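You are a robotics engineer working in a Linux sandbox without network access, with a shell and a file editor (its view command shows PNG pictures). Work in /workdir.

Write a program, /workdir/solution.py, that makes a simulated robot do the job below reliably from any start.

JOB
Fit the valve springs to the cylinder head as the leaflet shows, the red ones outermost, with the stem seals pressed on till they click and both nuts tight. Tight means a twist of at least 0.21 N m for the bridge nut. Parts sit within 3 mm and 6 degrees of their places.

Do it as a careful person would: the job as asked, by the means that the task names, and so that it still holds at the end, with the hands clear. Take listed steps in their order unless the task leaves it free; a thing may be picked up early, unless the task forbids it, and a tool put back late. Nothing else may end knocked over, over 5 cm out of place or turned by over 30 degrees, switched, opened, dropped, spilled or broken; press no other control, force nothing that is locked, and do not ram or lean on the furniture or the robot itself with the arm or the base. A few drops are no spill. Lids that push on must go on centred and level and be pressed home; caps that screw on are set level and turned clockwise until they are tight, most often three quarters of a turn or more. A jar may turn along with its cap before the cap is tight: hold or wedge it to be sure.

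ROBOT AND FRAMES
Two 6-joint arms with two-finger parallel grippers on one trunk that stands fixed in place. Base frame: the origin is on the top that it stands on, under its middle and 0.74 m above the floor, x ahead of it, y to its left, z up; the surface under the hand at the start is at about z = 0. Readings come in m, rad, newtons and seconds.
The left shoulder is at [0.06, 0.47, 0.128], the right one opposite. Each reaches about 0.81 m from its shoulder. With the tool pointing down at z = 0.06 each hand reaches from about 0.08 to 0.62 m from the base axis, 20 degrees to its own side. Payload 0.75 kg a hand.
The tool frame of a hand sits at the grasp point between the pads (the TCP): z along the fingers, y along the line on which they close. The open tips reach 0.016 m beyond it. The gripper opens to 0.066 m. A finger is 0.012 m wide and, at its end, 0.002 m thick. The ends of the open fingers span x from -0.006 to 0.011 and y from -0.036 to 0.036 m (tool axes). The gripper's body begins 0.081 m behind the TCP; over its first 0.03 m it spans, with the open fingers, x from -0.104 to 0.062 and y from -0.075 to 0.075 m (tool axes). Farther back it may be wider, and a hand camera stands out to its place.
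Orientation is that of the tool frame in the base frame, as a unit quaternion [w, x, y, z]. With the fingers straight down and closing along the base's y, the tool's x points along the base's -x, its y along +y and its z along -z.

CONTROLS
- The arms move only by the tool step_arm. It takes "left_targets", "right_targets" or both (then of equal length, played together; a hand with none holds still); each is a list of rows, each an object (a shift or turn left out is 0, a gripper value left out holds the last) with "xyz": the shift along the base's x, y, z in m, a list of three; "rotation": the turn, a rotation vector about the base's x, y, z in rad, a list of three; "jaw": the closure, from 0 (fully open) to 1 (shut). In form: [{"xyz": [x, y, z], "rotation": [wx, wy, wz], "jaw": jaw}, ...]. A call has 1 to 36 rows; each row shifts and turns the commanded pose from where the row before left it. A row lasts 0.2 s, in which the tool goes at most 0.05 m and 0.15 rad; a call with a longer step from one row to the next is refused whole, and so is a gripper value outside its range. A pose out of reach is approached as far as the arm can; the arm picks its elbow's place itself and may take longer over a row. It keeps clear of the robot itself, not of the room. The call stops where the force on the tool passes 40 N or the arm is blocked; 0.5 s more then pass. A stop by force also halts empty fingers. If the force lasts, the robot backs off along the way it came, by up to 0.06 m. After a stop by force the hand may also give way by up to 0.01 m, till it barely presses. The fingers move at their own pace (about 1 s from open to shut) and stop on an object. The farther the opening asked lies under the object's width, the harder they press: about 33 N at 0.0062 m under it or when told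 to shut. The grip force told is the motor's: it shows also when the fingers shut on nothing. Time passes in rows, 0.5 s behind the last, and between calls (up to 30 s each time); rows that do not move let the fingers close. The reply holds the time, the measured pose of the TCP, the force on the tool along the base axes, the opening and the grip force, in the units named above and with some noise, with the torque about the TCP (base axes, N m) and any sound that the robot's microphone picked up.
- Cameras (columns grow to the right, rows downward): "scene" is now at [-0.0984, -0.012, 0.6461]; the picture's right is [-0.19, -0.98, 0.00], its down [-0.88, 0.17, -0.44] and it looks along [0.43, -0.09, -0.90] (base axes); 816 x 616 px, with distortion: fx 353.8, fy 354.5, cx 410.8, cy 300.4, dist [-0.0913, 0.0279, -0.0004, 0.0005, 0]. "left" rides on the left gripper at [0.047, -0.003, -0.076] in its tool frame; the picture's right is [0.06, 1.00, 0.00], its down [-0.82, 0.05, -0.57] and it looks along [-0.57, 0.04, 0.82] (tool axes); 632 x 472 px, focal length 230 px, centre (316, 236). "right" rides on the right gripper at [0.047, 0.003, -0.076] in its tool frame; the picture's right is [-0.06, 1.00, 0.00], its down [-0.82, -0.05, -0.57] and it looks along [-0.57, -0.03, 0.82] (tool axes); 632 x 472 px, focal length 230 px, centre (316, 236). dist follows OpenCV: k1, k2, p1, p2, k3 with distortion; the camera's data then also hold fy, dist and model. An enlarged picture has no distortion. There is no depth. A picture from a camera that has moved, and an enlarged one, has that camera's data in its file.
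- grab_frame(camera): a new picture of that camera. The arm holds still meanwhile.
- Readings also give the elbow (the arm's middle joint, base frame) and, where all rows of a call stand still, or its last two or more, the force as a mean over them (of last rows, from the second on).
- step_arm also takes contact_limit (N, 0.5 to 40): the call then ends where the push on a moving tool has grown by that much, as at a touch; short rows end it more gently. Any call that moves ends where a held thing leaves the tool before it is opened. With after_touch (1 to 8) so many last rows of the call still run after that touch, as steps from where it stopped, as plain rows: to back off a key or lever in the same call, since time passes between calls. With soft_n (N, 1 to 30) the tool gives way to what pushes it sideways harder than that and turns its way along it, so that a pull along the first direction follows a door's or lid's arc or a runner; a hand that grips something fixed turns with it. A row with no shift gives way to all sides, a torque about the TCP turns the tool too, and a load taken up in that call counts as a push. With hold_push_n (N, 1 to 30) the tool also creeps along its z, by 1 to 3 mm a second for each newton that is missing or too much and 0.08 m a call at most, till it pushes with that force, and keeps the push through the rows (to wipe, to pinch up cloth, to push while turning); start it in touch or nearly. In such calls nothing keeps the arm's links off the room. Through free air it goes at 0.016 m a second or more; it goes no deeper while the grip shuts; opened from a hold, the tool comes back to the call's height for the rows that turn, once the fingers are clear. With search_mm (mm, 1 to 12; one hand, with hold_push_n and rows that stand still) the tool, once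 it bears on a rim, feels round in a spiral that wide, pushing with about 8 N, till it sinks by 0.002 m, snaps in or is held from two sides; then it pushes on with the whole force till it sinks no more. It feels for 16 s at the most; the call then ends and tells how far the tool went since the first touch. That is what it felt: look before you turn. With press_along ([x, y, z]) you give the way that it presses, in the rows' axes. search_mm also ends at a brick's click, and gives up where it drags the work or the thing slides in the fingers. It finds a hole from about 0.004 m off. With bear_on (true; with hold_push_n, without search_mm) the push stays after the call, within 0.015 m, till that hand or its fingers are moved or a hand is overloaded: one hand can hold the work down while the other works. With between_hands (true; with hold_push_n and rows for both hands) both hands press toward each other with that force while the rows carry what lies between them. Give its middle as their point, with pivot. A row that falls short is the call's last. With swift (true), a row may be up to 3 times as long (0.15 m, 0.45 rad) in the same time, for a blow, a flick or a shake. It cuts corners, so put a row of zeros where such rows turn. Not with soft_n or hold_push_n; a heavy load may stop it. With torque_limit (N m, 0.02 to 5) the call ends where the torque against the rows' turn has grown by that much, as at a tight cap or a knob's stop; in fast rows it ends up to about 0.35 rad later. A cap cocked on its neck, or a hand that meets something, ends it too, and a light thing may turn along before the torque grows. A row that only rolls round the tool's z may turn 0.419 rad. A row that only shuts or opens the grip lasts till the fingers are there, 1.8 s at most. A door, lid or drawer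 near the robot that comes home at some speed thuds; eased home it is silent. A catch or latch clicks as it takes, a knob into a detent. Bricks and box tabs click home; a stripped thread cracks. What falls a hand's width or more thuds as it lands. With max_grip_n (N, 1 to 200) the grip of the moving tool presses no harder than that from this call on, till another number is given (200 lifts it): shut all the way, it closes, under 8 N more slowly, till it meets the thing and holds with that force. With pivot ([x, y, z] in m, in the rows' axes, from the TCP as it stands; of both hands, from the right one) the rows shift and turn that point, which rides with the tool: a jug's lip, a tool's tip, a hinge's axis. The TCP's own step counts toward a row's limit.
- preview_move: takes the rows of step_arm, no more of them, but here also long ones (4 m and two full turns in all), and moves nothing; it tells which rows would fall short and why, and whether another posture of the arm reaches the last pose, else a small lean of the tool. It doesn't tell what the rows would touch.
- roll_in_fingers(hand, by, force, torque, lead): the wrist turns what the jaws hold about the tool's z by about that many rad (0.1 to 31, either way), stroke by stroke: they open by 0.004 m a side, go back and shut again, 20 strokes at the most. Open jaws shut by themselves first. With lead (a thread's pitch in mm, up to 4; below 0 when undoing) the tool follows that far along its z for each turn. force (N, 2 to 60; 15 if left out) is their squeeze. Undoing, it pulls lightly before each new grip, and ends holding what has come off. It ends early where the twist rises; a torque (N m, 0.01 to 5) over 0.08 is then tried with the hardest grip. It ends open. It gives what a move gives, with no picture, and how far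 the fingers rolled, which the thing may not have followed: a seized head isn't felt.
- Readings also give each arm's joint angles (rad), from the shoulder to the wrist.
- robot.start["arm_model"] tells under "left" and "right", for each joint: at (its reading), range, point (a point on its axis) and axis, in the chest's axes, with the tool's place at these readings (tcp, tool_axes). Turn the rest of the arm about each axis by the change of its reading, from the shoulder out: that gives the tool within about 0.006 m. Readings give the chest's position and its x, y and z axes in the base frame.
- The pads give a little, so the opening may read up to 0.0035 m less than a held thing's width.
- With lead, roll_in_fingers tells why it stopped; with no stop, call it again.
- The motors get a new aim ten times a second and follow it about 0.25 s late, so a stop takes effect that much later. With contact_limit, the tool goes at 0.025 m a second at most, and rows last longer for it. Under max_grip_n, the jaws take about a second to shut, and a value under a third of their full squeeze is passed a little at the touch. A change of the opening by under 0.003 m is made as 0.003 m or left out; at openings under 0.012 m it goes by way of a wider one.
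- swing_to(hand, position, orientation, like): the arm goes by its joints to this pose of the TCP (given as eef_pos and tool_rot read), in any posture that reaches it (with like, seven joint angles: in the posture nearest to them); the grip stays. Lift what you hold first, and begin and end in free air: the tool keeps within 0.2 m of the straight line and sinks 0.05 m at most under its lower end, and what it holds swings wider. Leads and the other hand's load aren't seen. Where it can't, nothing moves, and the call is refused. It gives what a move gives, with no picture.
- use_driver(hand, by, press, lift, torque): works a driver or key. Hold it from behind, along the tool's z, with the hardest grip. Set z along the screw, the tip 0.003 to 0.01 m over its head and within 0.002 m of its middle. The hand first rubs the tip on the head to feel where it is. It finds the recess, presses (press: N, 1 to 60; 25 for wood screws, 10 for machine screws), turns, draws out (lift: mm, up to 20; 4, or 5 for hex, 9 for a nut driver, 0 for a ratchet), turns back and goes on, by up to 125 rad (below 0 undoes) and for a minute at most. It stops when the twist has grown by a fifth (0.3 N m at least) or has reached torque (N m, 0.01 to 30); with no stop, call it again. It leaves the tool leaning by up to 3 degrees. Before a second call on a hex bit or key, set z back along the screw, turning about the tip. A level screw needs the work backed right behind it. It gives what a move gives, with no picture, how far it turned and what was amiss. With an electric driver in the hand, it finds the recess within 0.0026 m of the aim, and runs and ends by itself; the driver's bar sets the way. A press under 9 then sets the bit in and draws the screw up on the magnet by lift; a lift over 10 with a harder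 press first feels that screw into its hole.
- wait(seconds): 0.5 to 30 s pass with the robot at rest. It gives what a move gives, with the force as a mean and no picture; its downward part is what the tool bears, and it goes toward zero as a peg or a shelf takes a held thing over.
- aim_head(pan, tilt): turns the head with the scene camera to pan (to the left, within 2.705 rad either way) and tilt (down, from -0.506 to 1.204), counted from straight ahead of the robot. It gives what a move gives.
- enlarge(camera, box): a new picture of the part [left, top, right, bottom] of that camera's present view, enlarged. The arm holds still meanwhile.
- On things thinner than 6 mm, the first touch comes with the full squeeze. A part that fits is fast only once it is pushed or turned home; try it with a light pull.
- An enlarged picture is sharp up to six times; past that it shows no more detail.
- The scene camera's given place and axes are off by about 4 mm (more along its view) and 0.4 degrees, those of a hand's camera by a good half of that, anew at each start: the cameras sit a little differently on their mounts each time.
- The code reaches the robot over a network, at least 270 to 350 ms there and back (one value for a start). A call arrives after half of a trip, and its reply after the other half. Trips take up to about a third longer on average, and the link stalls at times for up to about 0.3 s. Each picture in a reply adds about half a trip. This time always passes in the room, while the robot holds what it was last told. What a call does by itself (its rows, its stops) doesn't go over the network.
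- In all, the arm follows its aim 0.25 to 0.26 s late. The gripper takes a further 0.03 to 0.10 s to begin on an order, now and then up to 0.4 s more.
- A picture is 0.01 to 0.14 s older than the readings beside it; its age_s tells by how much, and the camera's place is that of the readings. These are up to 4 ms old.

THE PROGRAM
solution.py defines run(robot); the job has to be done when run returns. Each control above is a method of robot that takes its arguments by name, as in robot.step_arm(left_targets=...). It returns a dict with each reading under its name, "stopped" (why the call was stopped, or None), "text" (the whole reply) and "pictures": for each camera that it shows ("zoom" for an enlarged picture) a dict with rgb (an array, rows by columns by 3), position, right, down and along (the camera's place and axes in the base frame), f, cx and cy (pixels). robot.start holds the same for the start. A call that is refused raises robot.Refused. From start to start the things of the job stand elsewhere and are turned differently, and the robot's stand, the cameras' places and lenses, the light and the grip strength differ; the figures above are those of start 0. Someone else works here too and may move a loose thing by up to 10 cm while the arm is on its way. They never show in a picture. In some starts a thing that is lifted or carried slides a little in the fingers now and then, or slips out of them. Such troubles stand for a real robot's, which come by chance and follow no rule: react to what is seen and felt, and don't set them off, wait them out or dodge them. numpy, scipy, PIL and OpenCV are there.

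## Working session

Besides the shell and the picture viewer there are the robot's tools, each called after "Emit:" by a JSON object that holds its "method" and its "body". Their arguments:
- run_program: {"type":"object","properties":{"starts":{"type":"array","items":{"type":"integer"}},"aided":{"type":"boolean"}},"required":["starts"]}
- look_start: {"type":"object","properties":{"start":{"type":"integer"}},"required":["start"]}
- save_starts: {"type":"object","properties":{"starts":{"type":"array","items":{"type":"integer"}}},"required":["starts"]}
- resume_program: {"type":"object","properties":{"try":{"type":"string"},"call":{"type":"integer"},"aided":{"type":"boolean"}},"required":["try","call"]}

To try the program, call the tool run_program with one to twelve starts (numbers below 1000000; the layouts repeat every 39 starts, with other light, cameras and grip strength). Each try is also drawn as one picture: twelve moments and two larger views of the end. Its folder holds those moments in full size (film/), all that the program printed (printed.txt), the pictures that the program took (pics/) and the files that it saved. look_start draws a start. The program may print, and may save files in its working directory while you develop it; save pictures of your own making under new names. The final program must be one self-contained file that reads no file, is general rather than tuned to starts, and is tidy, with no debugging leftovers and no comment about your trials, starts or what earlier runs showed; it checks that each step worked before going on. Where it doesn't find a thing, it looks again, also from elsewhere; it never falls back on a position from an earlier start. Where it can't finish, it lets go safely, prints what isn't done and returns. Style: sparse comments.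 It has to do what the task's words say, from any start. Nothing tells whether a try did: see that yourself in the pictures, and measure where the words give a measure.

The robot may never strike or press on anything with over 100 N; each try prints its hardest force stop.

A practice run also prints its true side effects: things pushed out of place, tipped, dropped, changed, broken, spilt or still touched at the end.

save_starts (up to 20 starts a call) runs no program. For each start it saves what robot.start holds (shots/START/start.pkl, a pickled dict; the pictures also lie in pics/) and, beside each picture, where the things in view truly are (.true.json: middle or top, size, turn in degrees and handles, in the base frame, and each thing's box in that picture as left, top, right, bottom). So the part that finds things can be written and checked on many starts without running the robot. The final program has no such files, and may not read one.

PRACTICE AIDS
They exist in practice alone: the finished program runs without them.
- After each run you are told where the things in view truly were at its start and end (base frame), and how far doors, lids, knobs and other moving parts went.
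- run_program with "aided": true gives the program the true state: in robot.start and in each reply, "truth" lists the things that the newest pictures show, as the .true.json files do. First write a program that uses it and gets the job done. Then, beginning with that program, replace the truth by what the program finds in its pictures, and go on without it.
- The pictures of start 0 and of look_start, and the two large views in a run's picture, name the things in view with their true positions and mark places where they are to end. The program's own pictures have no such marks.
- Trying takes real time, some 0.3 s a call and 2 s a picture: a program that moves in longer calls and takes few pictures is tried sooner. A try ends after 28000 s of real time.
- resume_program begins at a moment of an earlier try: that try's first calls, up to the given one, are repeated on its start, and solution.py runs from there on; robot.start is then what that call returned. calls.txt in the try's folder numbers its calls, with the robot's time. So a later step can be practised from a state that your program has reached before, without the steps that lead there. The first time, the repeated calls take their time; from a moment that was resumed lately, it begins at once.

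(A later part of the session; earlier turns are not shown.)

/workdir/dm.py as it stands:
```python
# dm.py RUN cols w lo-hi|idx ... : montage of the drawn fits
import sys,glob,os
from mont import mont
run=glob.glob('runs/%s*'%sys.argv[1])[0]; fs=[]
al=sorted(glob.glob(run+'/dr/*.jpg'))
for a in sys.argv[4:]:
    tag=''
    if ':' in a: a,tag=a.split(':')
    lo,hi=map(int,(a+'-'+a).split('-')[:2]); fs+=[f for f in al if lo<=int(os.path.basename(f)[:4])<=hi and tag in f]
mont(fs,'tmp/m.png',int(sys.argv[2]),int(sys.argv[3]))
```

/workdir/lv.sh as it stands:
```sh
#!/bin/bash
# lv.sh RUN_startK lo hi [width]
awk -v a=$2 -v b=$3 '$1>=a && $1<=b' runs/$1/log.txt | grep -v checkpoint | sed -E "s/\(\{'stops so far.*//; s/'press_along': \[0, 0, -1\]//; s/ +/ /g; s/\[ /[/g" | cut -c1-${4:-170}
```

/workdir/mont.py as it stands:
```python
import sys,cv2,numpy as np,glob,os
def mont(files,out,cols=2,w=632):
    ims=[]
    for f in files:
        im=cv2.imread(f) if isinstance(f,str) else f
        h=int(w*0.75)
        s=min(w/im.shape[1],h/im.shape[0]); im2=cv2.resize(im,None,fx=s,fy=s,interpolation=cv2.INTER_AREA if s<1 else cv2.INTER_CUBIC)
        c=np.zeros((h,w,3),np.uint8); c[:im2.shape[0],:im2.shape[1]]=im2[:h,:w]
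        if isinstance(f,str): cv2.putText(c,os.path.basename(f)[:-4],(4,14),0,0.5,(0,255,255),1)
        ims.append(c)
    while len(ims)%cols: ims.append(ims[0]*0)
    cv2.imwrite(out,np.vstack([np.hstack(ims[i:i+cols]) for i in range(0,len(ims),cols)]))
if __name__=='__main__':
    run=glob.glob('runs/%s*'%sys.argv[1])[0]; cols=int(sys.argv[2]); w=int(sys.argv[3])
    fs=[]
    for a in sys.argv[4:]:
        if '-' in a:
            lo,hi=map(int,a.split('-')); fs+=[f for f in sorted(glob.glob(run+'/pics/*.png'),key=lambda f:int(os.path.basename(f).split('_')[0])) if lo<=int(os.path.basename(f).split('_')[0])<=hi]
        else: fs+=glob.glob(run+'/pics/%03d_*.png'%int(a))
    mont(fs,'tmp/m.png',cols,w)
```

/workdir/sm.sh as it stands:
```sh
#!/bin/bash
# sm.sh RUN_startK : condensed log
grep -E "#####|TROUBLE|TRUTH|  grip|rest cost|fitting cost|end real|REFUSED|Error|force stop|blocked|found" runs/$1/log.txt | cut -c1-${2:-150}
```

View /workdir/tmp/m.png

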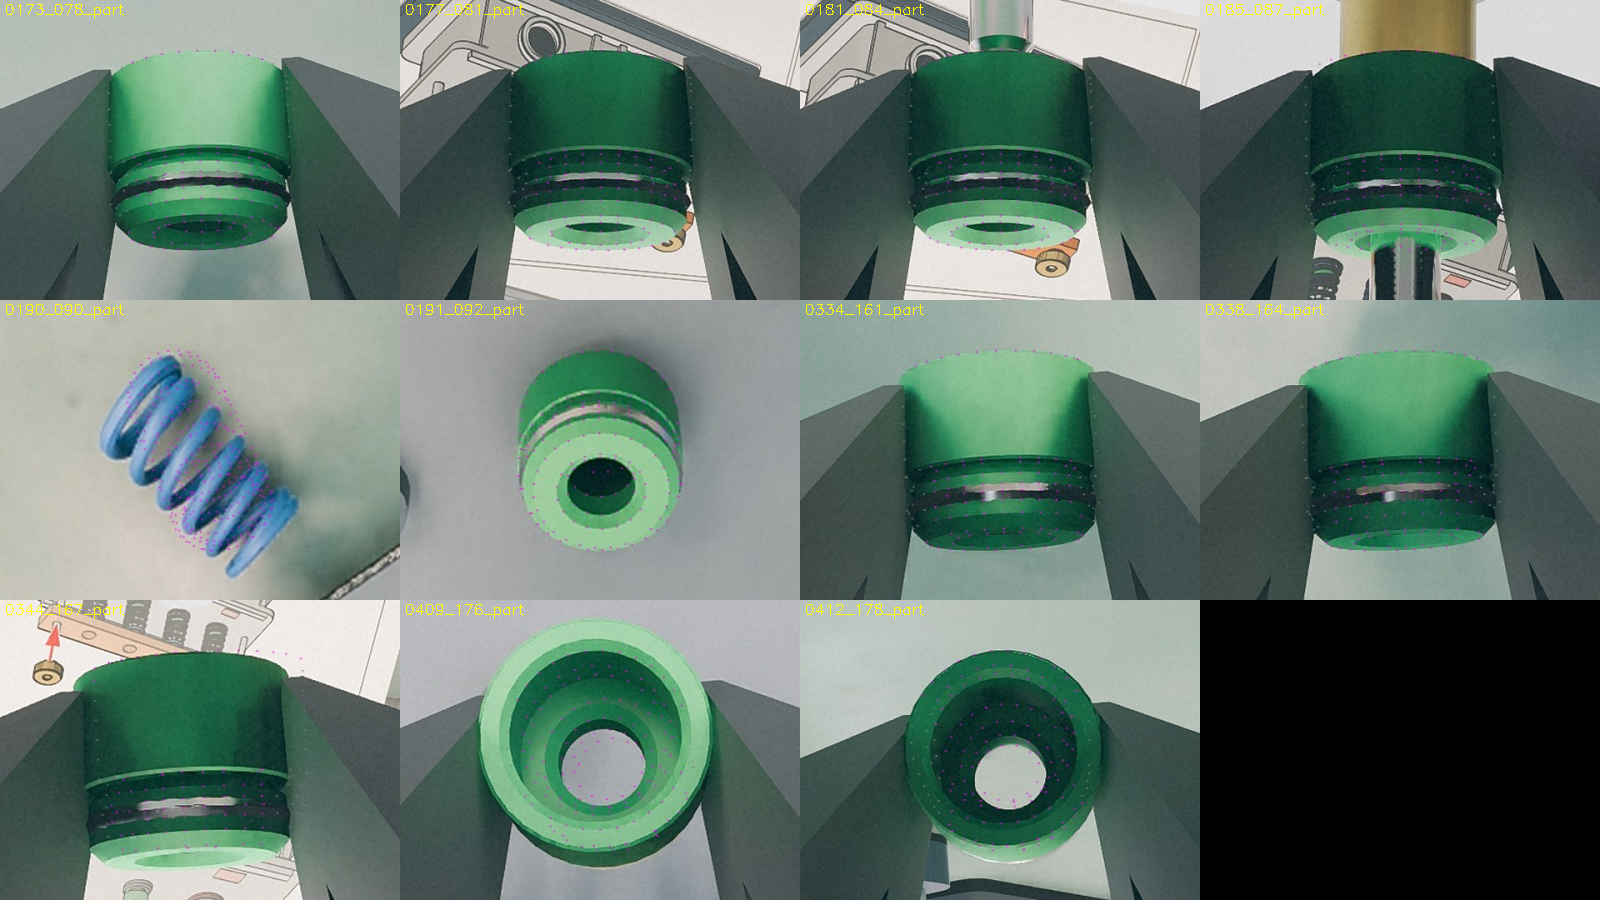

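```bash
cd /workdir && ./lv.sh 016_start5 511 524; echo; ./lv.sh 016_start5 582 637 | grep -v "> step"; echo; ./lv.sh 016_start5 654 677 | grep -v "> step";  ./lv.sh 016_start5 737 752 | grep -v "> step"; ./lv.sh 016_start5 828 833 | grep -v "> step"; ./py dm.py 016_start5 4 400 511-523:part 591-636:part 677:part 751:part 833:part
```

```text
 511 1016 recheck red spring 0.18 [349.7 266.3 61.4] t8 moved [1.56 0.05 0.48]
 511 1016 held [8.66 0.02 19.35] [-0.61 0.01 -0.79] width 24.9
 511 1016 fitting cost 0.4 lean 38
 512 1023 > step l 19 [-81.2 -391.9 85.7] pos [277.8 -118.6 167.2] F [-2.4 6.7 -2. ] w 24.4 
 513 1023 sight head 0.65 0.03 [-1.13 0.25 -0.38 0.17 -0.11 0.46]
 514 1023 recheck red spring 0.12 [273.9 -130.2 150.2] t6 moved [-0.5 -0.53 0.23]
 514 1023 held [8.44 -0.59 19.35] [-0.68 -0.04 -0.73] width 24.4
 515 1028 > step l 3 [-0.8 6. -5.7] pos [270.9 -118. 152.7] F [1.4 -8.3 -1.3] w 24.4 
 516 1029 > step l 2 [2.5 -2.9 -1.7] pos [272.6 -117.8 153.5] F [-0.9 2.2 -0.8] w 24.4 
 517 1029 sight head 0.72 0.03 [-0.81 0.24 -0.51 -0.05 -0.09 0.25]
 518 1029 recheck red spring 0.12 [270.8 -129.9 138.9] t1 moved [-0.41 1.01 0.32]
 518 1029 held [9.15 -0.45 18.41] [-0.67 -0.04 -0.74] width 24.4
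 519 1033 > step l 2 [-0.4 -1.7 -7.4] pos [273.6 -119. 153.4] F [-2.2 6.7 -0.9] w 24.4 
 520 1037 > step l 19 [-3. 1.4 -40.2] pos [271.8 -119.6 120.9] F [0.7 -1.7 2. ] w 24.4 
 520 1037 over seat [-0.68 -0.57 13.65] tilt 0.7
 521 1040 > step l 8 [0.6 0.3 -12.4] pos [273.4 -118.4 109.5] F [0. 0. 3.] w 24.4 
 521 1040 over seat [0.98 0.91 2. ] tilt 0.4
 522 1040 sight head 0.71 0.03 [0.07 0.77 -0.16 -0.16 -0.22 0.27]
 523 1040 recheck red spring 0.30 [271.1 -127.1 93.7] t9 moved [-0.52 2.68 -0.19]
 523 1040 held [11.17 0.05 16.51] [-0.55 0. -0.84] width 24.4
 523 1040 over seat [0.95 3.39 1.74] tilt 9.4
 523 1040 TROUBLE the red spring has not gone on
 524 1044 > step l 5 [2. -1.5 50.1] pos [273.1 -118.9 133.1] F [-0.9 -0.1 -3. ] w 24.4 
 524 1044 ##### red spring -75 attempt 1
 524 1044 fitting cost 0.3 lean 33

 582 1140 recheck blue spring 0.22 [313.4 333.6 23.3] t7 moved [5.66 -0.92 -10.48]
 582 1140 grip blue spring tilt 7 lean 8 [3.5 0. 7.3] cost 0.0 [0.1 3.1 inf]
 585 1150 recheck blue spring 0.20 [310.2 333.4 29.7] t2 moved [-3.25 -0.14 6.34]
 588 1156 miss [0.28 -0.14 0.68 2.79 0.34 1.17]
 589 1157 closed 24.6 force [-0.8 0.5 -0.2]
 591 1159 recheck blue spring 0.12 [314.3 333.4 57.1] t11 moved [3.33 -0.51 -2. ]
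 591 1159 held [1.6 0.37 9.84] [-0.33 0.02 -0.94] width 24.6
 591 1159 fitting cost 0.1 lean 19
 593 1166 sight head 0.75 0.03 [-0.6 0.49 -0.9 -0.06 -0.05 -0.03]
 594 1166 recheck blue spring 0.16 [272.7 -72.6 154.6] t14 moved [-2.12 5.59 4.41]
 594 1166 held [5.85 0.08 3.67] [-0.1 0. -0.99] width 24.6
 603 1180 sight head 0.69 0.03 [0.08 0.52 -0.41 0.05 -0.13 -0.28]
 604 1180 recheck blue spring 0.12 [270.1 -78.4 123.4] t6 moved [0.72 -1.99 -4.1 ]
 604 1180 held [4.16 0.2 7.96] [-0.2 0.02 -0.98] width 24.6
 613 1198 over seat [1.14 0.01 9.05] tilt 0.2
 614 1200 over seat [-0.34 -0.28 -0. ] tilt 0.1
 615 1200 sight head 0.67 0.03 [-0.25 -0.18 0.19 0.05 -0.03 0.02]
 616 1200 recheck blue spring 0.09 [271.8 -84.9 83.3] t6 moved [0.76 -4.77 -8.74]
 616 1200 held [1.24 -0.55 17.56] [-0.3 0.04 -0.95] width 24.6
 616 1200 over seat [1.1 -4.76 -8.71] tilt 6.3
 616 1200 TROUBLE the blue spring has not gone on
 617 1205 ##### blue spring -25 attempt 1
 617 1205 fitting cost 0.1 lean 18
 619 1208 sight head 0.74 0.03 [-0.35 -0.06 -0.38 -0.16 -0.26 -0.02]
 620 1208 recheck blue spring 0.13 [270.4 -73.5 159.2] t7 moved [-2.34 5.42 8.36]
 620 1208 held [4.27 0.24 7.82] [-0.19 0.02 -0.98] width 24.6
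 623 1214 sight head 0.75 0.03 [0.01 -0.37 0.28 -0.03 -0.1 -0.08]
 624 1214 recheck blue spring 0.11 [271.6 -81.2 136.3] t3 moved [0.75 -0.7 -2.18]
 624 1214 held [3.81 0.46 10.15] [-0.24 -0. -0.97] width 24.6
 628 1225 over seat [-0.97 1.64 11.17] tilt 0.2
 629 1227 over seat [0.2 -0.86 4.43] tilt 0.7
 630 1229 over seat [-0.16 -0.31 3.31] tilt 0.3
 631 1229 sight head 0.75 0.03 [0.09 0.06 -0.07 -0.03 -0.11 0.08]
 632 1229 recheck blue spring 0.09 [275.2 -89.2 79.1] t54 moved [3.76 -8.89 -16.63]
 632 1229 held [-1.48 -0.16 28.63] [0.64 0. -0.76] width 24.6
 632 1229 over seat [4.44 -8.98 -12.94] tilt 54.2
 632 1229 TROUBLE the blue spring has not gone on
 633 1234 ##### blue spring -25 attempt 2
 633 1234 fitting cost 0.7 lean 40
 635 1242 sight head 0.57 0.03 [-0.46 -1.25 -0.47 -0.3 0.45 -0.14]
 636 1242 recheck blue spring 0.04 [263.2 -74.7 142.4] t46 moved [-7.9 5.1 -1.04]
 636 1242 TROUBLE the blue spring is not in the hand
 637 1246 ##### blue spring -25 attempt 3

 654 1282 recheck blue spring 0.25 [193.8 248.9 42.4] t90 moved [0.8 -0.75 0.88]
 654 1282 held [13.26 -0.11 15.01] [0.7 -0.01 0.71] width 24.4
 654 1282 fitting cost 0.6 lean 45
 657 1294 sight head 0.68 0.03 [-0.46 1.05 -1.36 0.15 0.03 0.31]
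 658 1294 recheck blue spring 0.08 [269.0 -74.2 146.8] t159 moved [-2.31 3.86 -1.62]
 658 1294 held [17.47 0.67 13.02] [0.39 -0.06 0.92] width 24.1
 660 1299 sight head 0.65 0.03 [-0.67 0.12 0.4 0.15 0.08 0.08]
 661 1299 recheck blue spring 0.09 [273.1 -82.4 134.9] t171 moved [1.37 -2.4 -3. ]
 661 1299 held [16.23 -0.1 16.79] [0.52 -0.03 0.85] width 24.1
 669 1316 over seat [0.09 0.06 13.21] tilt 0.4
 670 1319 over seat [-0.08 -1.49 2.04] tilt 0.2
 671 1319 sight head 0.59 0.03 [0.18 0.1 -0.13 0.04 -0.14 -0.01]
 672 1319 recheck blue spring 0.21 [272.7 -82.8 94.5] t169 moved [1.42 -1.5 0.38]
 672 1319 held [14.25 -0.07 17.35] [0.69 -0.01 0.73] width 24.1
 672 1319 over seat [1.87 -2.67 2.52] tilt 11.5
 676 1327 sight head 0.56 0.03 [-0.28 0.32 0.03 0.01 -0.05 0.18]
 677 1327 recheck blue spring 0.09 [272.9 -82.2 88.0] t8 moved [2.1 -2.03 -4. ]
 677 1327 TRUTH blue valve spring [0.275, -0.075, 0.092] tilt 0
 677 1327 over seat [2.1 -2.03 -4. ] tilt 7.6
 677 1327 TROUBLE the blue spring is not home
 737 1442 recheck blue spring 0.26 [241.0 -88.6 113.0] t90 moved [1.4 0.49 0.16]
 737 1442 held [1.43 -0.1 11.37] [0.6 -0. 0.8] width 24.4
 737 1442 fitting cost 0.5 lean 37
 739 1450 sight head 0.72 0.03 [1.14 -1.31 -1.08 -0.12 0.07 -0.04]
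 740 1450 recheck blue spring 0.27 [273.8 -33.6 149.2] t179 moved [0.13 -0.69 -0.18]
 740 1450 held [1.71 -0.05 11.02] [0.61 -0. 0.8 ] width 24.4
 742 1454 sight head 0.70 0.03 [0.13 -0.03 0.01 0.18 0.39 -0.05]
 743 1454 recheck blue spring 0.27 [273.1 -31.5 137.0] t180 moved [-0.13 -0.03 -0.13]
 743 1454 held [1.72 -0.05 11.01] [0.61 -0. 0.8 ] width 24.4
 748 1464 over seat [0.13 0.82 12.29] tilt 0.5
 749 1467 over seat [-0.48 0.82 2.08] tilt 0.2
 750 1467 sight head 0.66 0.03 [-0.29 0.62 -0.58 0.27 -0.35 0.25]
 751 1467 recheck blue spring 0.04 [274.1 -46.9 96.8] t147 moved [2.11 -16.82 4.1 ]
 751 1467 TROUBLE the blue spring is not in the hand
 752 1471 ##### blue spring 25 attempt 1
 828 1619 recheck blue spring 0.06 [273.2 -30.2 93.1] t179 moved [1.13 0.35 0.67]
 828 1619 held [0.65 0.08 17.29] [0.82 0.05 0.58] width 24.4
 828 1619 over seat [1.96 0.15 1.14] tilt 1.2
 832 1628 sight head 0.55 0.03 [0.15 0.33 -1.03 0.24 1.32 0.14]
 833 1628 recheck blue spring 0.12 [276.3 -29.8 89.4] t5 moved [4.89 0.39 -2.64]
 833 1628 TRUTH blue valve spring [0.275, -0.025, 0.092] tilt 0
 833 1628 over seat [4.89 0.39 -2.64] tilt 5.4
 833 1628 TROUBLE the blue spring is not home
```

View /workdir/tmp/m.png

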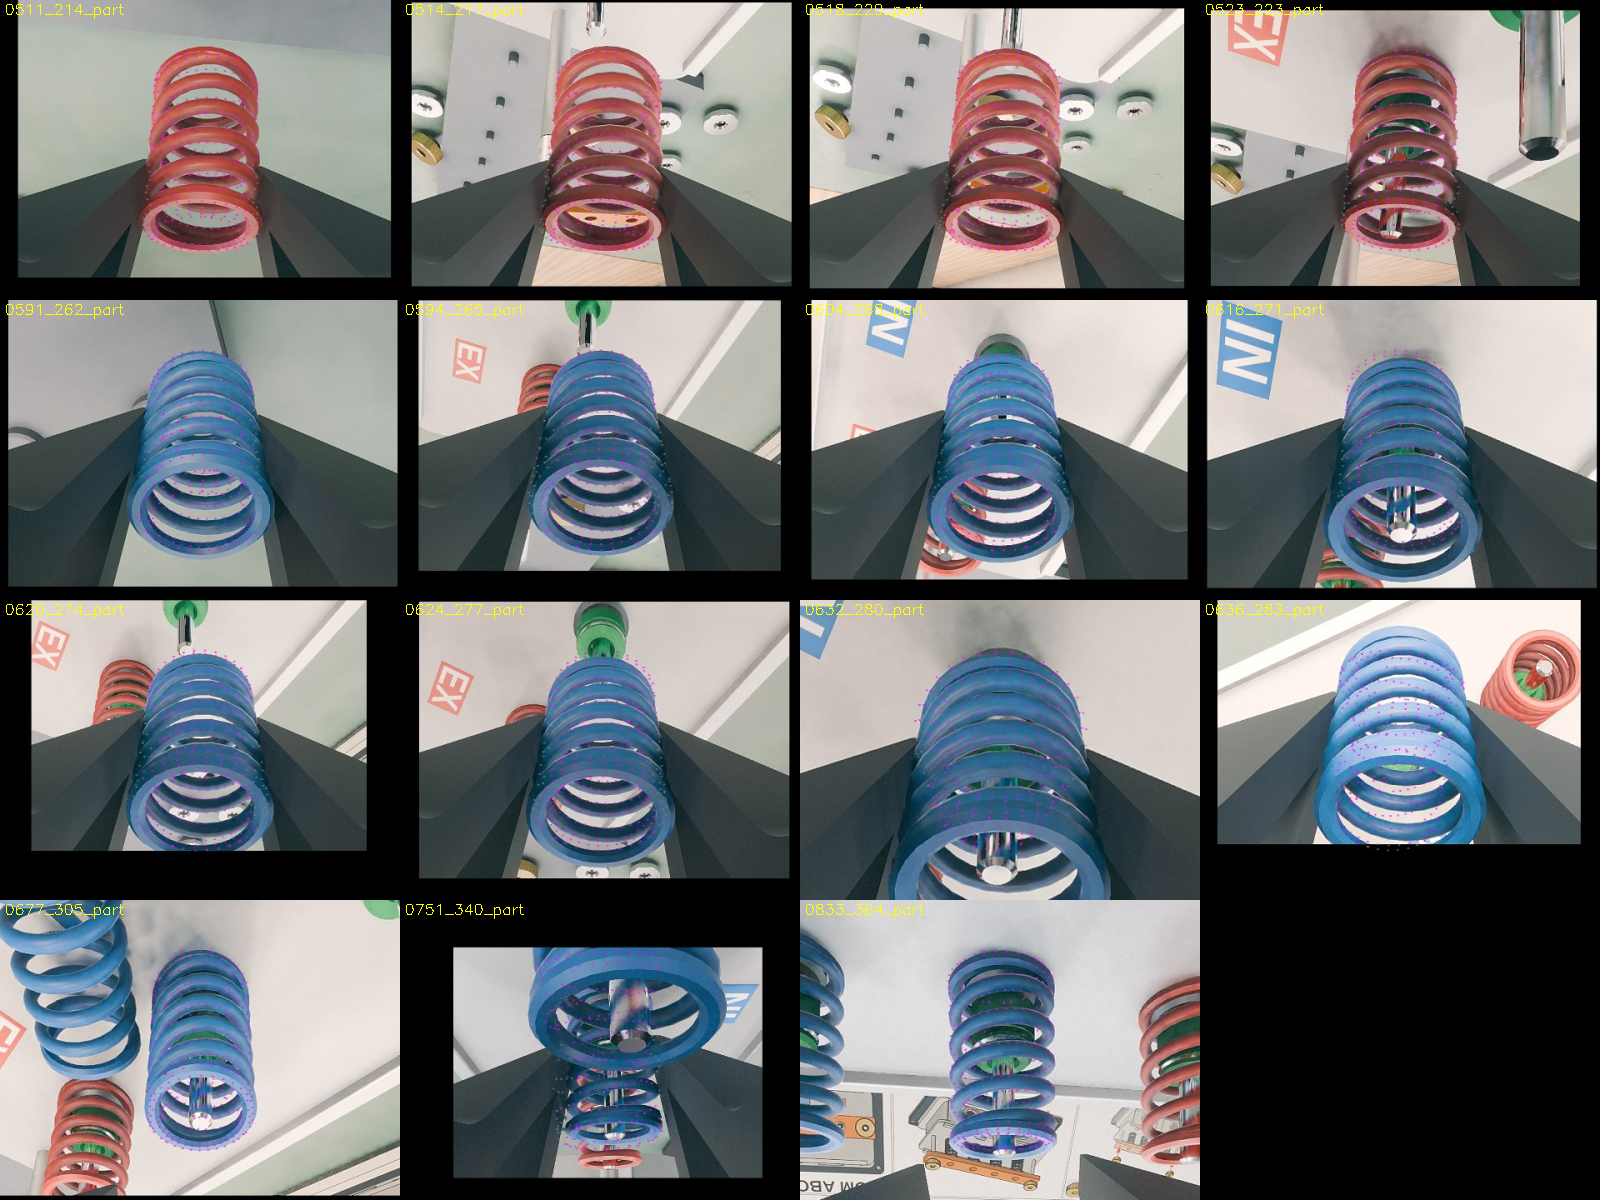

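```bash
cd /workdir && ./sm.sh 016_start1 130 | tail -n +16; echo; ./sm.sh 016_start8 130 | tail -n +16
```

```text
  29    50 ##### seal -75 attempt 0
  33    74   grip seal tilt 1 lean 30 [ 3.25  0.   14.37] cost 1.1 [0.3 3.2 inf inf]
  42    89   fitting cost 0.3 lean 30
  69   130   TRUTH stem seal [0.325, -0.125, 0.085] tilt 0
  69   130 ##### seal -25 attempt 0
  73   138   grip seal tilt 1 lean 15 [ 3.37  0.   14.32] cost 0.3 [0.2 3.1 inf inf]
  80   149   fitting cost 0.1 lean 16
  97   174 TROUBLE the seal is caught on its way down
  99   177 ##### seal -25 attempt 1
  99   177   fitting cost 0.1 lean 16
 115   197 TROUBLE the seal is caught on its way down
 116   199 ##### seal -25 attempt 2
 116   199   fitting cost 0.1 lean 17
 138   227 TROUBLE the seal is caught on its way down
 139   228 ##### seal -25 attempt 3
 139   228   fitting cost 0.1 lean 17
 152   244 TROUBLE the seal is caught on its way down
 153   246 ##### seal -25 attempt 4
 153   246   fitting cost 0.1 lean 16
 175   273 TROUBLE the seal is caught on its way down
 176   275 ##### seal -25 attempt 5
 176   275   fitting cost 0.1 lean 16
 189   291 TROUBLE the seal is caught on its way down
 190   292 ##### seal -25 attempt 6
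 190   292   fitting cost 0.1 lean 16
 208   318   TRUTH stem seal [0.325, -0.075, 0.085] tilt 0
 208   318 ##### seal 25 attempt 0
 212   324   grip seal tilt 90 lean 40 [ 3.1  0.  14.5] cost 4.3 [1.  4.  4.6 inf]
 223   345 TROUBLE the seal is not in the hand
 224   348 ##### seal 25 attempt 1
 229   359   grip seal tilt 1 lean 8 [ 5.93  0.   14.3 ] cost 0.6 [0.  3.7 inf inf]
 237   374   fitting cost 0.0 lean 8
 253   398 TROUBLE the seal is caught on its way down
 254   400 ##### seal 25 attempt 2
 254   400   fitting cost 0.0 lean 8
 273   422 TROUBLE the seal has not gone on
 274   425 ##### seal 25 attempt 3
 274   425   fitting cost 0.0 lean 12
 297   458   TRUTH stem seal [0.325, -0.025, 0.085] tilt 0
 297   458 ##### seal 75 attempt 0
 308   466   found seal 0.25 [308.8 101.0 7.7] t90
 312   480   grip seal tilt 90 lean 30 [ 1.   0.  18.8] cost 3.0 [inf inf 4.2 inf]
 321   495   fitting cost inf lean 85
 321   495   rest cost 4.8 (seal 0.00 [90.0 140.0 7.6] t90, 'lean 7')
 328   518 ##### seal 75 attempt 1
 336   532   grip seal tilt 90 lean 45 [ 3.15  0.   12.95] cost 0.7 [0.7 4.8 5.5 inf]
 345   547   fitting cost 0.8 lean 45
 354   566 TROUBLE the seal is not in the hand
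 355   569 ##### seal 75 attempt 2
 425   692 TROUBLE no seal is to be found
 426   694 ##### seal 75 attempt 3
 496   816 TROUBLE no seal is to be found
 497   818 ##### seal 75 attempt 4
 567   938 TROUBLE no seal is to be found
 568   940 ##### seal 75 attempt 5
 638  1063 TROUBLE no seal is to be found
 639  1065 ##### seal 75 attempt 6
 709  1185 TROUBLE no seal is to be found
 710  1188 ##### seal 75 attempt 7
 780  1308 TROUBLE no seal is to be found
 781  1310 end real 1232 cpu 103

  29    51 ##### seal -75 attempt 0
  33    73   grip seal tilt 1 lean 23 [ 3.31  0.   12.84] cost 0.5 [0.1 3.2 inf inf]
  42    88   fitting cost 0.1 lean 23
  67   128   TRUTH stem seal [0.225, -0.125, 0.086] tilt 0
  77   158 ##### seal -25 attempt 0
  86   174   grip seal tilt 1 lean 8 [ 3.43  0.   12.8 ] cost 0.2 [0.1 3.  inf inf]
  94   189   fitting cost 0.0 lean 8
 115   223   TRUTH stem seal [0.225, -0.075, 0.085] tilt 0
 115   223 ##### seal 25 attempt 0
 119   230   grip seal tilt 1 lean 0 [ 3.5  0.  12.8] cost 0.1 [ 0.  3. inf inf]
 129   245   fitting cost 0.0 lean 1
 148   275   TRUTH stem seal [0.225, -0.025, 0.085] tilt 0
 148   275 ##### seal 75 attempt 0
 152   282   grip seal tilt 1 lean 0 [ 3.5  0.  11.3] cost 0.2 [ 0.  3. inf inf]
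 161   298   fitting cost 0.0 lean 1
 179   327   TRUTH stem seal [0.225, 0.025, 0.085] tilt 0
 179   327 ##### red spring -75 attempt 0
 183   333   grip red spring tilt 0 lean 23 [ 8.47  0.   21.81] cost 0.2 [0.2 3.1 inf]
 192   352   fitting cost 0.3 lean 32
 213   389   TRUTH red valve spring [0.225, -0.125, 0.092] tilt 0
 213   389 ##### red spring 75 attempt 0
 217   396   grip red spring tilt 0 lean 0 [ 3.5  0.  20.3] cost 0.0 [ 0.  3. inf]
 224   410   fitting cost 0.0 lean 6
 243   446 TROUBLE the red spring is caught on its way down
 244   448 ##### red spring 75 attempt 1
 244   448   fitting cost 0.1 lean 17
 268   486   TRUTH red valve spring [0.225, 0.024, 0.092] tilt 0
 268   486 ##### blue spring -25 attempt 0
 272   492   grip blue spring tilt 90 lean 38 [3.5 0.  9.8] cost 0.6 [1.  3.8 4.6]
 281   513   fitting cost 0.9 lean 51
 294   544 TROUBLE the blue spring is caught on its way down
 296   548 ##### blue spring -25 attempt 1
 296   548   fitting cost 0.4 lean 37
 308   569 TROUBLE the blue spring is not in the hand
 309   574 ##### blue spring -25 attempt 2
 324   589   found blue spring 0.28 [223.5 -75.3 92.7] t3
 328   604   grip blue spring tilt 2 lean 0 [3.5 0.  7.3] cost 0.0 [0.  4.4 inf]
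 337   625   fitting cost 0.0 lean 7
 358   660   TRUTH blue valve spring [0.224, -0.075, 0.092] tilt 180
 358   660 ##### blue spring 25 attempt 0
 423   778 TROUBLE no blue spring is to be found
 424   780 ##### blue spring 25 attempt 1
 489   891 TROUBLE no blue spring is to be found
 490   894 ##### blue spring 25 attempt 2
 555  1005 TROUBLE no blue spring is to be found
 556  1008 ##### blue spring 25 attempt 3
 621  1119 TROUBLE no blue spring is to be found
 622  1122 ##### blue spring 25 attempt 4
 687  1235 TROUBLE no blue spring is to be found
 688  1238 ##### blue spring 25 attempt 5
 753  1354 TROUBLE no blue spring is to be found
 754  1356 ##### blue spring 25 attempt 6
 819  1471 TROUBLE no blue spring is to be found
 820  1473 ##### blue spring 25 attempt 7
 885  1586 TROUBLE no blue spring is to be found
 886  1589 end real 1515 cpu 211
```

```bash
cd /workdir && ./lv.sh 016_start1 80 97; echo; ./lv.sh 016_start1 212 224;  echo; ./lv.sh 016_start1 266 274; ./lv.sh 016_start1 345 357; grep -c snap runs/016_start{1,5,8}/log.txt; grep snap runs/016_start{1,8}/log.txt | cut -c1-200
```

```text
 80 149 recheck seal 0.44 [329.5 270.2 50.0] t2 moved [0.24 0.41 0.03]
 80 149 held [2.68 -0.02 13.86] [-0.27 0.02 -0.96] width 14.4
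 80 149 fitting cost 0.1 lean 16
 81 154 > step l 15 [-8.7 -340.1 92.7] pos [321.6 -70.8 156.7] F [-5.2 8.6 -2.9] w 14.4 
 82 154 sight head 0.67 0.03 [-0.05 0.09 0.26 -0. 0.09 -0.03]
 83 154 recheck seal 0.35 [323.4 -72.3 137.9] t0 moved [0.03 -0.13 -0.15]
 83 154 held [2.7 -0.01 14.02] [-0.27 0.02 -0.96] width 14.4
 84 156 > step l 3 [5.5 3.8 -3.2] pos [324.4 -71.8 141. ] F [4.9 -9.4 1.8] w 14.4 
 85 158 > step l 2 [-4.3 -1.3 1.1] pos [324.8 -70.8 141.9] F [4.9 -9.6 1. ] w 14.4 
 86 159 > step l 2 [-1.1 -0.3 2.3] pos [323.8 -69.8 143.6] F [-0.9 1.8 -2.8] w 14.4 
 87 160 > step l 2 [0.6 -0.4 -1.8] pos [324.3 -71.9 144.5] F [1.9 -3.5 0.3] w 14.4 
 88 160 sight head 0.68 0.03 [0.2 -0. 0.1 -0.07 0.1 -0.01]
 89 160 recheck seal 0.36 [326.0 -73.3 125.8] t0 moved [-0.02 -0.08 0.05]
 89 160 held [2.72 -0.02 13.97] [-0.27 0.02 -0.96] width 14.4
 90 163 > step l 2 [-0.4 0.4 -9. ] pos [323.3 -72.5 140.4] F [1.5 -3.1 0.4] w 14.4 
 91 164 > step l 2 [3.8 0.7 13. ] pos [324. -71.5 142.2] F [2.4 -4.7 0. ] w 14.4 
 92 165 > step l 2 [-2.7 1.3 -5.7] pos [323.4 -70.1 140.8] F [6. -8.7 1. ] w 14.4 
 93 166 > step l 2 [1.1 -3.3 -7.9] pos [322.5 -71.3 146.3] F [-3.8 8.6 -2. ] w 14.4 
 94 168 > step l 2 [2. 1.2 -4.5] pos [324. -71.8 142.3] F [-4.7 7.3 -1.4] w 14.4 
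 95 169 > step l 2 [-2.5 1.1 13.6] pos [323.6 -71.7 140.7] F [2.3 -5. -0.2] w 14.4 
 96 172 > step l 11 [0.3 -0.3 -19. ] pos [324.1 -72.1 130.2] F [4.3 -7.9 3.2] w 14.4 
 96 172 over seat [0.39 -1.18 26.78] tilt 0.5
 97 174 > step l 5 [0.2 0.8 -23.3] pos [323.7 -71.8 129.4] F [-0.3 -1.5 13.2] w 14.4 
 97 174 over seat [-0.02 -1.09 26. ] tilt 1.2
 97 174 TROUBLE the seal is caught on its way down

 212 324 recheck seal 0.32 [306.2 103.4 8.2] t90 moved [0.22 0.53 0.36]
 212 324 grip seal tilt 90 lean 40 [3.1 0. 14.5] cost 4.3 [1. 4. 4.6 inf]
 213 328 > step l 1 [0. 0. 0.] 0.5878787878787879 pos [284.9 134.8 84.7] F [2.3 -2.8 -1. ] w 27.0 
 214 335 > step l 31 [4.1 -13.4 -57.2] pos [288.9 119.7 37.5] F [-0.5 0. 1.5] w 27.0 
 215 335 recheck seal 0.20 [306.5 101.7 8.6] t90 moved [0.38 -1.7 0.42]
 216 337 > step l 2 [3.1 -5.3 2.9] pos [291.1 120. 34.9] F [-1.6 2.7 1.3] w 27.0 
 217 338 > step l 2 [-2.4 4.2 -11.6] pos [291.4 119.8 28.6] F [-0.4 -1. 2. ] w 27.0 
 218 339 > step l 3 [13.4 -8.4 -6.4] pos [300.4 112.9 21.5] F [-3.9 5.7 7.4] w 27.0 
 219 341 > step l 2 [-2. 3.7 -4.9] pos [301.1 112. 21.3] F [-2.9 3.5 9.7] w 27.4 
 220 342 > step l 2 [-3.5 1.6 -3.5] pos [301.1 112. 21.3] F [0.5 -1.1 10.1] w 27.8 
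 220 342 miss [-1.75 2.65 -3.99 10.16 2.87 -1.57]
 221 343 > step l 1 [0. 0. 0.] 1.0 pos [301.4 113.3 22.4] F [-2.8 4.3 13. ] w 13.3 
 221 343 closed 13.3 force [-2.8 4.3 13. ]
 222 345 > step l 7 [4.1 -5.3 44.8] pos [300.1 117.8 44. ] F [0.3 -0.6 -3.3] w 13.3 
 223 345 recheck seal 0.05 [305.7 105.5 30.8] t106 moved [0.17 0.39 -0.09]
 223 345 TROUBLE the seal is not in the hand
 224 348 > step l 5 [-0.1 -0.2 30. ] pos [298.6 115. 73.2] F [0. -0.7 -2.6] w 13.3 
 224 348 ##### seal 25 attempt 1

 266 412 > step l 2 [-2. 2.1 -10.7] pos [325.8 -24.9 138.8] F [2.9 -5. 2.1] w 14.1 
 267 413 > step l 2 [2. -1.5 7. ] pos [325.6 -25.3 145.6] F [-2.9 5.5 -2.6] w 14.1 
 268 414 > step l 2 [0.3 1.9 -10.3] pos [325.8 -25.9 140.5] F [0.8 -2.4 1.2] w 14.1 
 269 417 > step l 11 [0. -0. -16.9] pos [325.8 -26. 128.7] F [1.2 -3.9 9.6] w 14.1 
 269 417 over seat [-0.04 -0.57 25.81] tilt 0.8
 270 419 > step l 5 [0.1 -1.1 -3.6] pos [325.3 -25.1 123.1] F [-1.6 3.3 0.1] w 14.1 
 270 419 over seat [-0.58 0.51 20.28] tilt 0.2
 271 422 > step l 9 [0.6 1.8 -19.1] pos [325.3 -25.5 105.7] F [0.9 -0.6 1.7] w 14.1 
 271 422 over seat [-0.79 0.29 2.91] tilt 0.5
 272 422 sight head 0.70 0.03 [-0.21 -0.08 -0.14 -0.19 0.02 -0.01]
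 273 422 recheck seal 0.16 [326.7 -25.8 78.7] t4 moved [2.28 -3.74 -8.67]
 273 422 held [2.77 -0. 22.69] [-0.2 0. -0.98] width 14.1
 273 422 over seat [2.04 -3.26 -5.82] tilt 3.9
 273 422 TROUBLE the seal has not gone on
 274 425 > step l 5 [0.3 -1.3 48.6] pos [325.4 -25.4 128.5] F [1.4 -2.6 -5. ] w 14.1 
 274 425 ##### seal 25 attempt 3
 274 425 fitting cost 0.0 lean 12
 345 547 recheck seal 0.20 [91.3 143.2 37.7] t91 moved [-0.19 -0.96 0.05]
 345 547 held [1.95 0.1 12.65] [-0.71 0.04 -0.7 ] width 14.4
 345 547 fitting cost 0.8 lean 45
 346 557 > step l 36 [69.9 -69.3 38.8] pos [148. 81.5 89.2] F [-1.1 -1.1 0.5] w 14.4 
 347 560 > step l 15 [183.2 -40.4 68.8] pos [329.2 37.2 154.7] F [-1.1 -0.4 3.3] w 14.4 
 348 560 sight head 0.51 0.03 [-0.01 -0.57 0.49 -0.13 0.32 0.02]
 349 560 recheck seal 0.11 [324.2 28.0 136.2] t1 moved [-0. 0. -0.25]
 349 560 held [1.89 0.11 12.74] [-0.71 0.03 -0.7 ] width 14.4
 350 563 > step l 3 [1.6 -0.4 -12.1] pos [330.1 37.7 142.7] F [0.5 -0.1 2.5] w 14.4 
 351 564 > step l 2 [-0.3 -5.5 5.5] pos [332.1 38. 141.1] F [-3. 3.1 -0.1] w 14.4 
 352 566 > step l 2 [-0.5 0.3 4.8] pos [331.3 36.7 143.9] F [-2.7 2.2 -0.3] w 14.4 
 353 566 sight head 0.50 0.03 [0.26 0.11 0.19 -0.17 0.28 -0.05]
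 354 566 recheck seal 0.03 [325.7 28.0 125.5] t0 moved [-0.35 0.1 0.11]
 354 566 TROUBLE the seal is not in the hand
 355 569 > step l 5 [-0.6 1.8 35.5] pos [331.2 35.7 170.6] F [0.2 -0.2 -3.7] w 14.4 
 355 569 ##### seal 75 attempt 2
 356 574 > step l 22 [-86. 427.4 111.3] pos [247.7 460.1 298.5] F [1.7 -0.5 -0.4] w 14.4 
runs/016_start1/log.txt:3
runs/016_start5/log.txt:4
runs/016_start8/log.txt:4
runs/016_start1/log.txt:  64   123       > step l 12 [0. 0. 0.] {'hold_push_n': 26.0, 'press_along': [0, 0, -1]} pos [ 326.  -118.7   98.7] F [-7.9 17.5 24.1] w 14.1   ({'heard': 'snap'}, ['heard: sna
runs/016_start1/log.txt: 204   314       > step l 12 [0. 0. 0.] {'hold_push_n': 1.0, 'press_along': [0, 0, -1]} pos [324.7 -73.7  97. ] F [0.1 0.5 4.6] w 14.1   ({'heard': 'snap'}, ['heard: snap'])
runs/016_start1/log.txt: 292   451       > step l 12 [0. 0. 0.] {'hold_push_n': 26.0, 'press_along': [0, 0, -1]} pos [326.7 -27.5  98.7] F [-3.9  8.1 24.9] w 14.1   ({'heard': 'snap'}, ['heard: snap']
runs/016_start8/log.txt:  74   151       > step r 15 [0. 0. 0.] {'hold_push_n': 26.0, 'press_along': [0, 0, -1]} pos [ 229.  -126.3  107.7] F [-2.4 -8.7 27.3] w 7.9   ({'heard': 'snap'}, ['heard: snap
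runs/016_start8/log.txt: 110   216       > step l 12 [0. 0. 0.] {'hold_push_n': 26.0, 'press_along': [0, 0, -1]} pos [221.1 -86.2  95.5] F [-1.   7.1 25.8] w 14.0   ({'heard': 'snap'}, ['heard: snap']
runs/016_start8/log.txt: 143   268       > step l 12 [0. 0. 0.] {'hold_push_n': 26.0, 'press_along': [0, 0, -1]} pos [222.3 -38.4  95.3] F [-2.2  7.1 23.5] w 14.0   ({'heard': 'snap'}, ['heard: snap']
runs/016_start8/log.txt: 174   320       > step l 12 [0. 0. 0.] {'hold_push_n': 26.0, 'press_along': [0, 0, -1]} pos [222.1  11.8  93.4] F [-3.2  7.5 27.2] w 14.4   ({'heard': 'snap'}, ['heard: snap']
```

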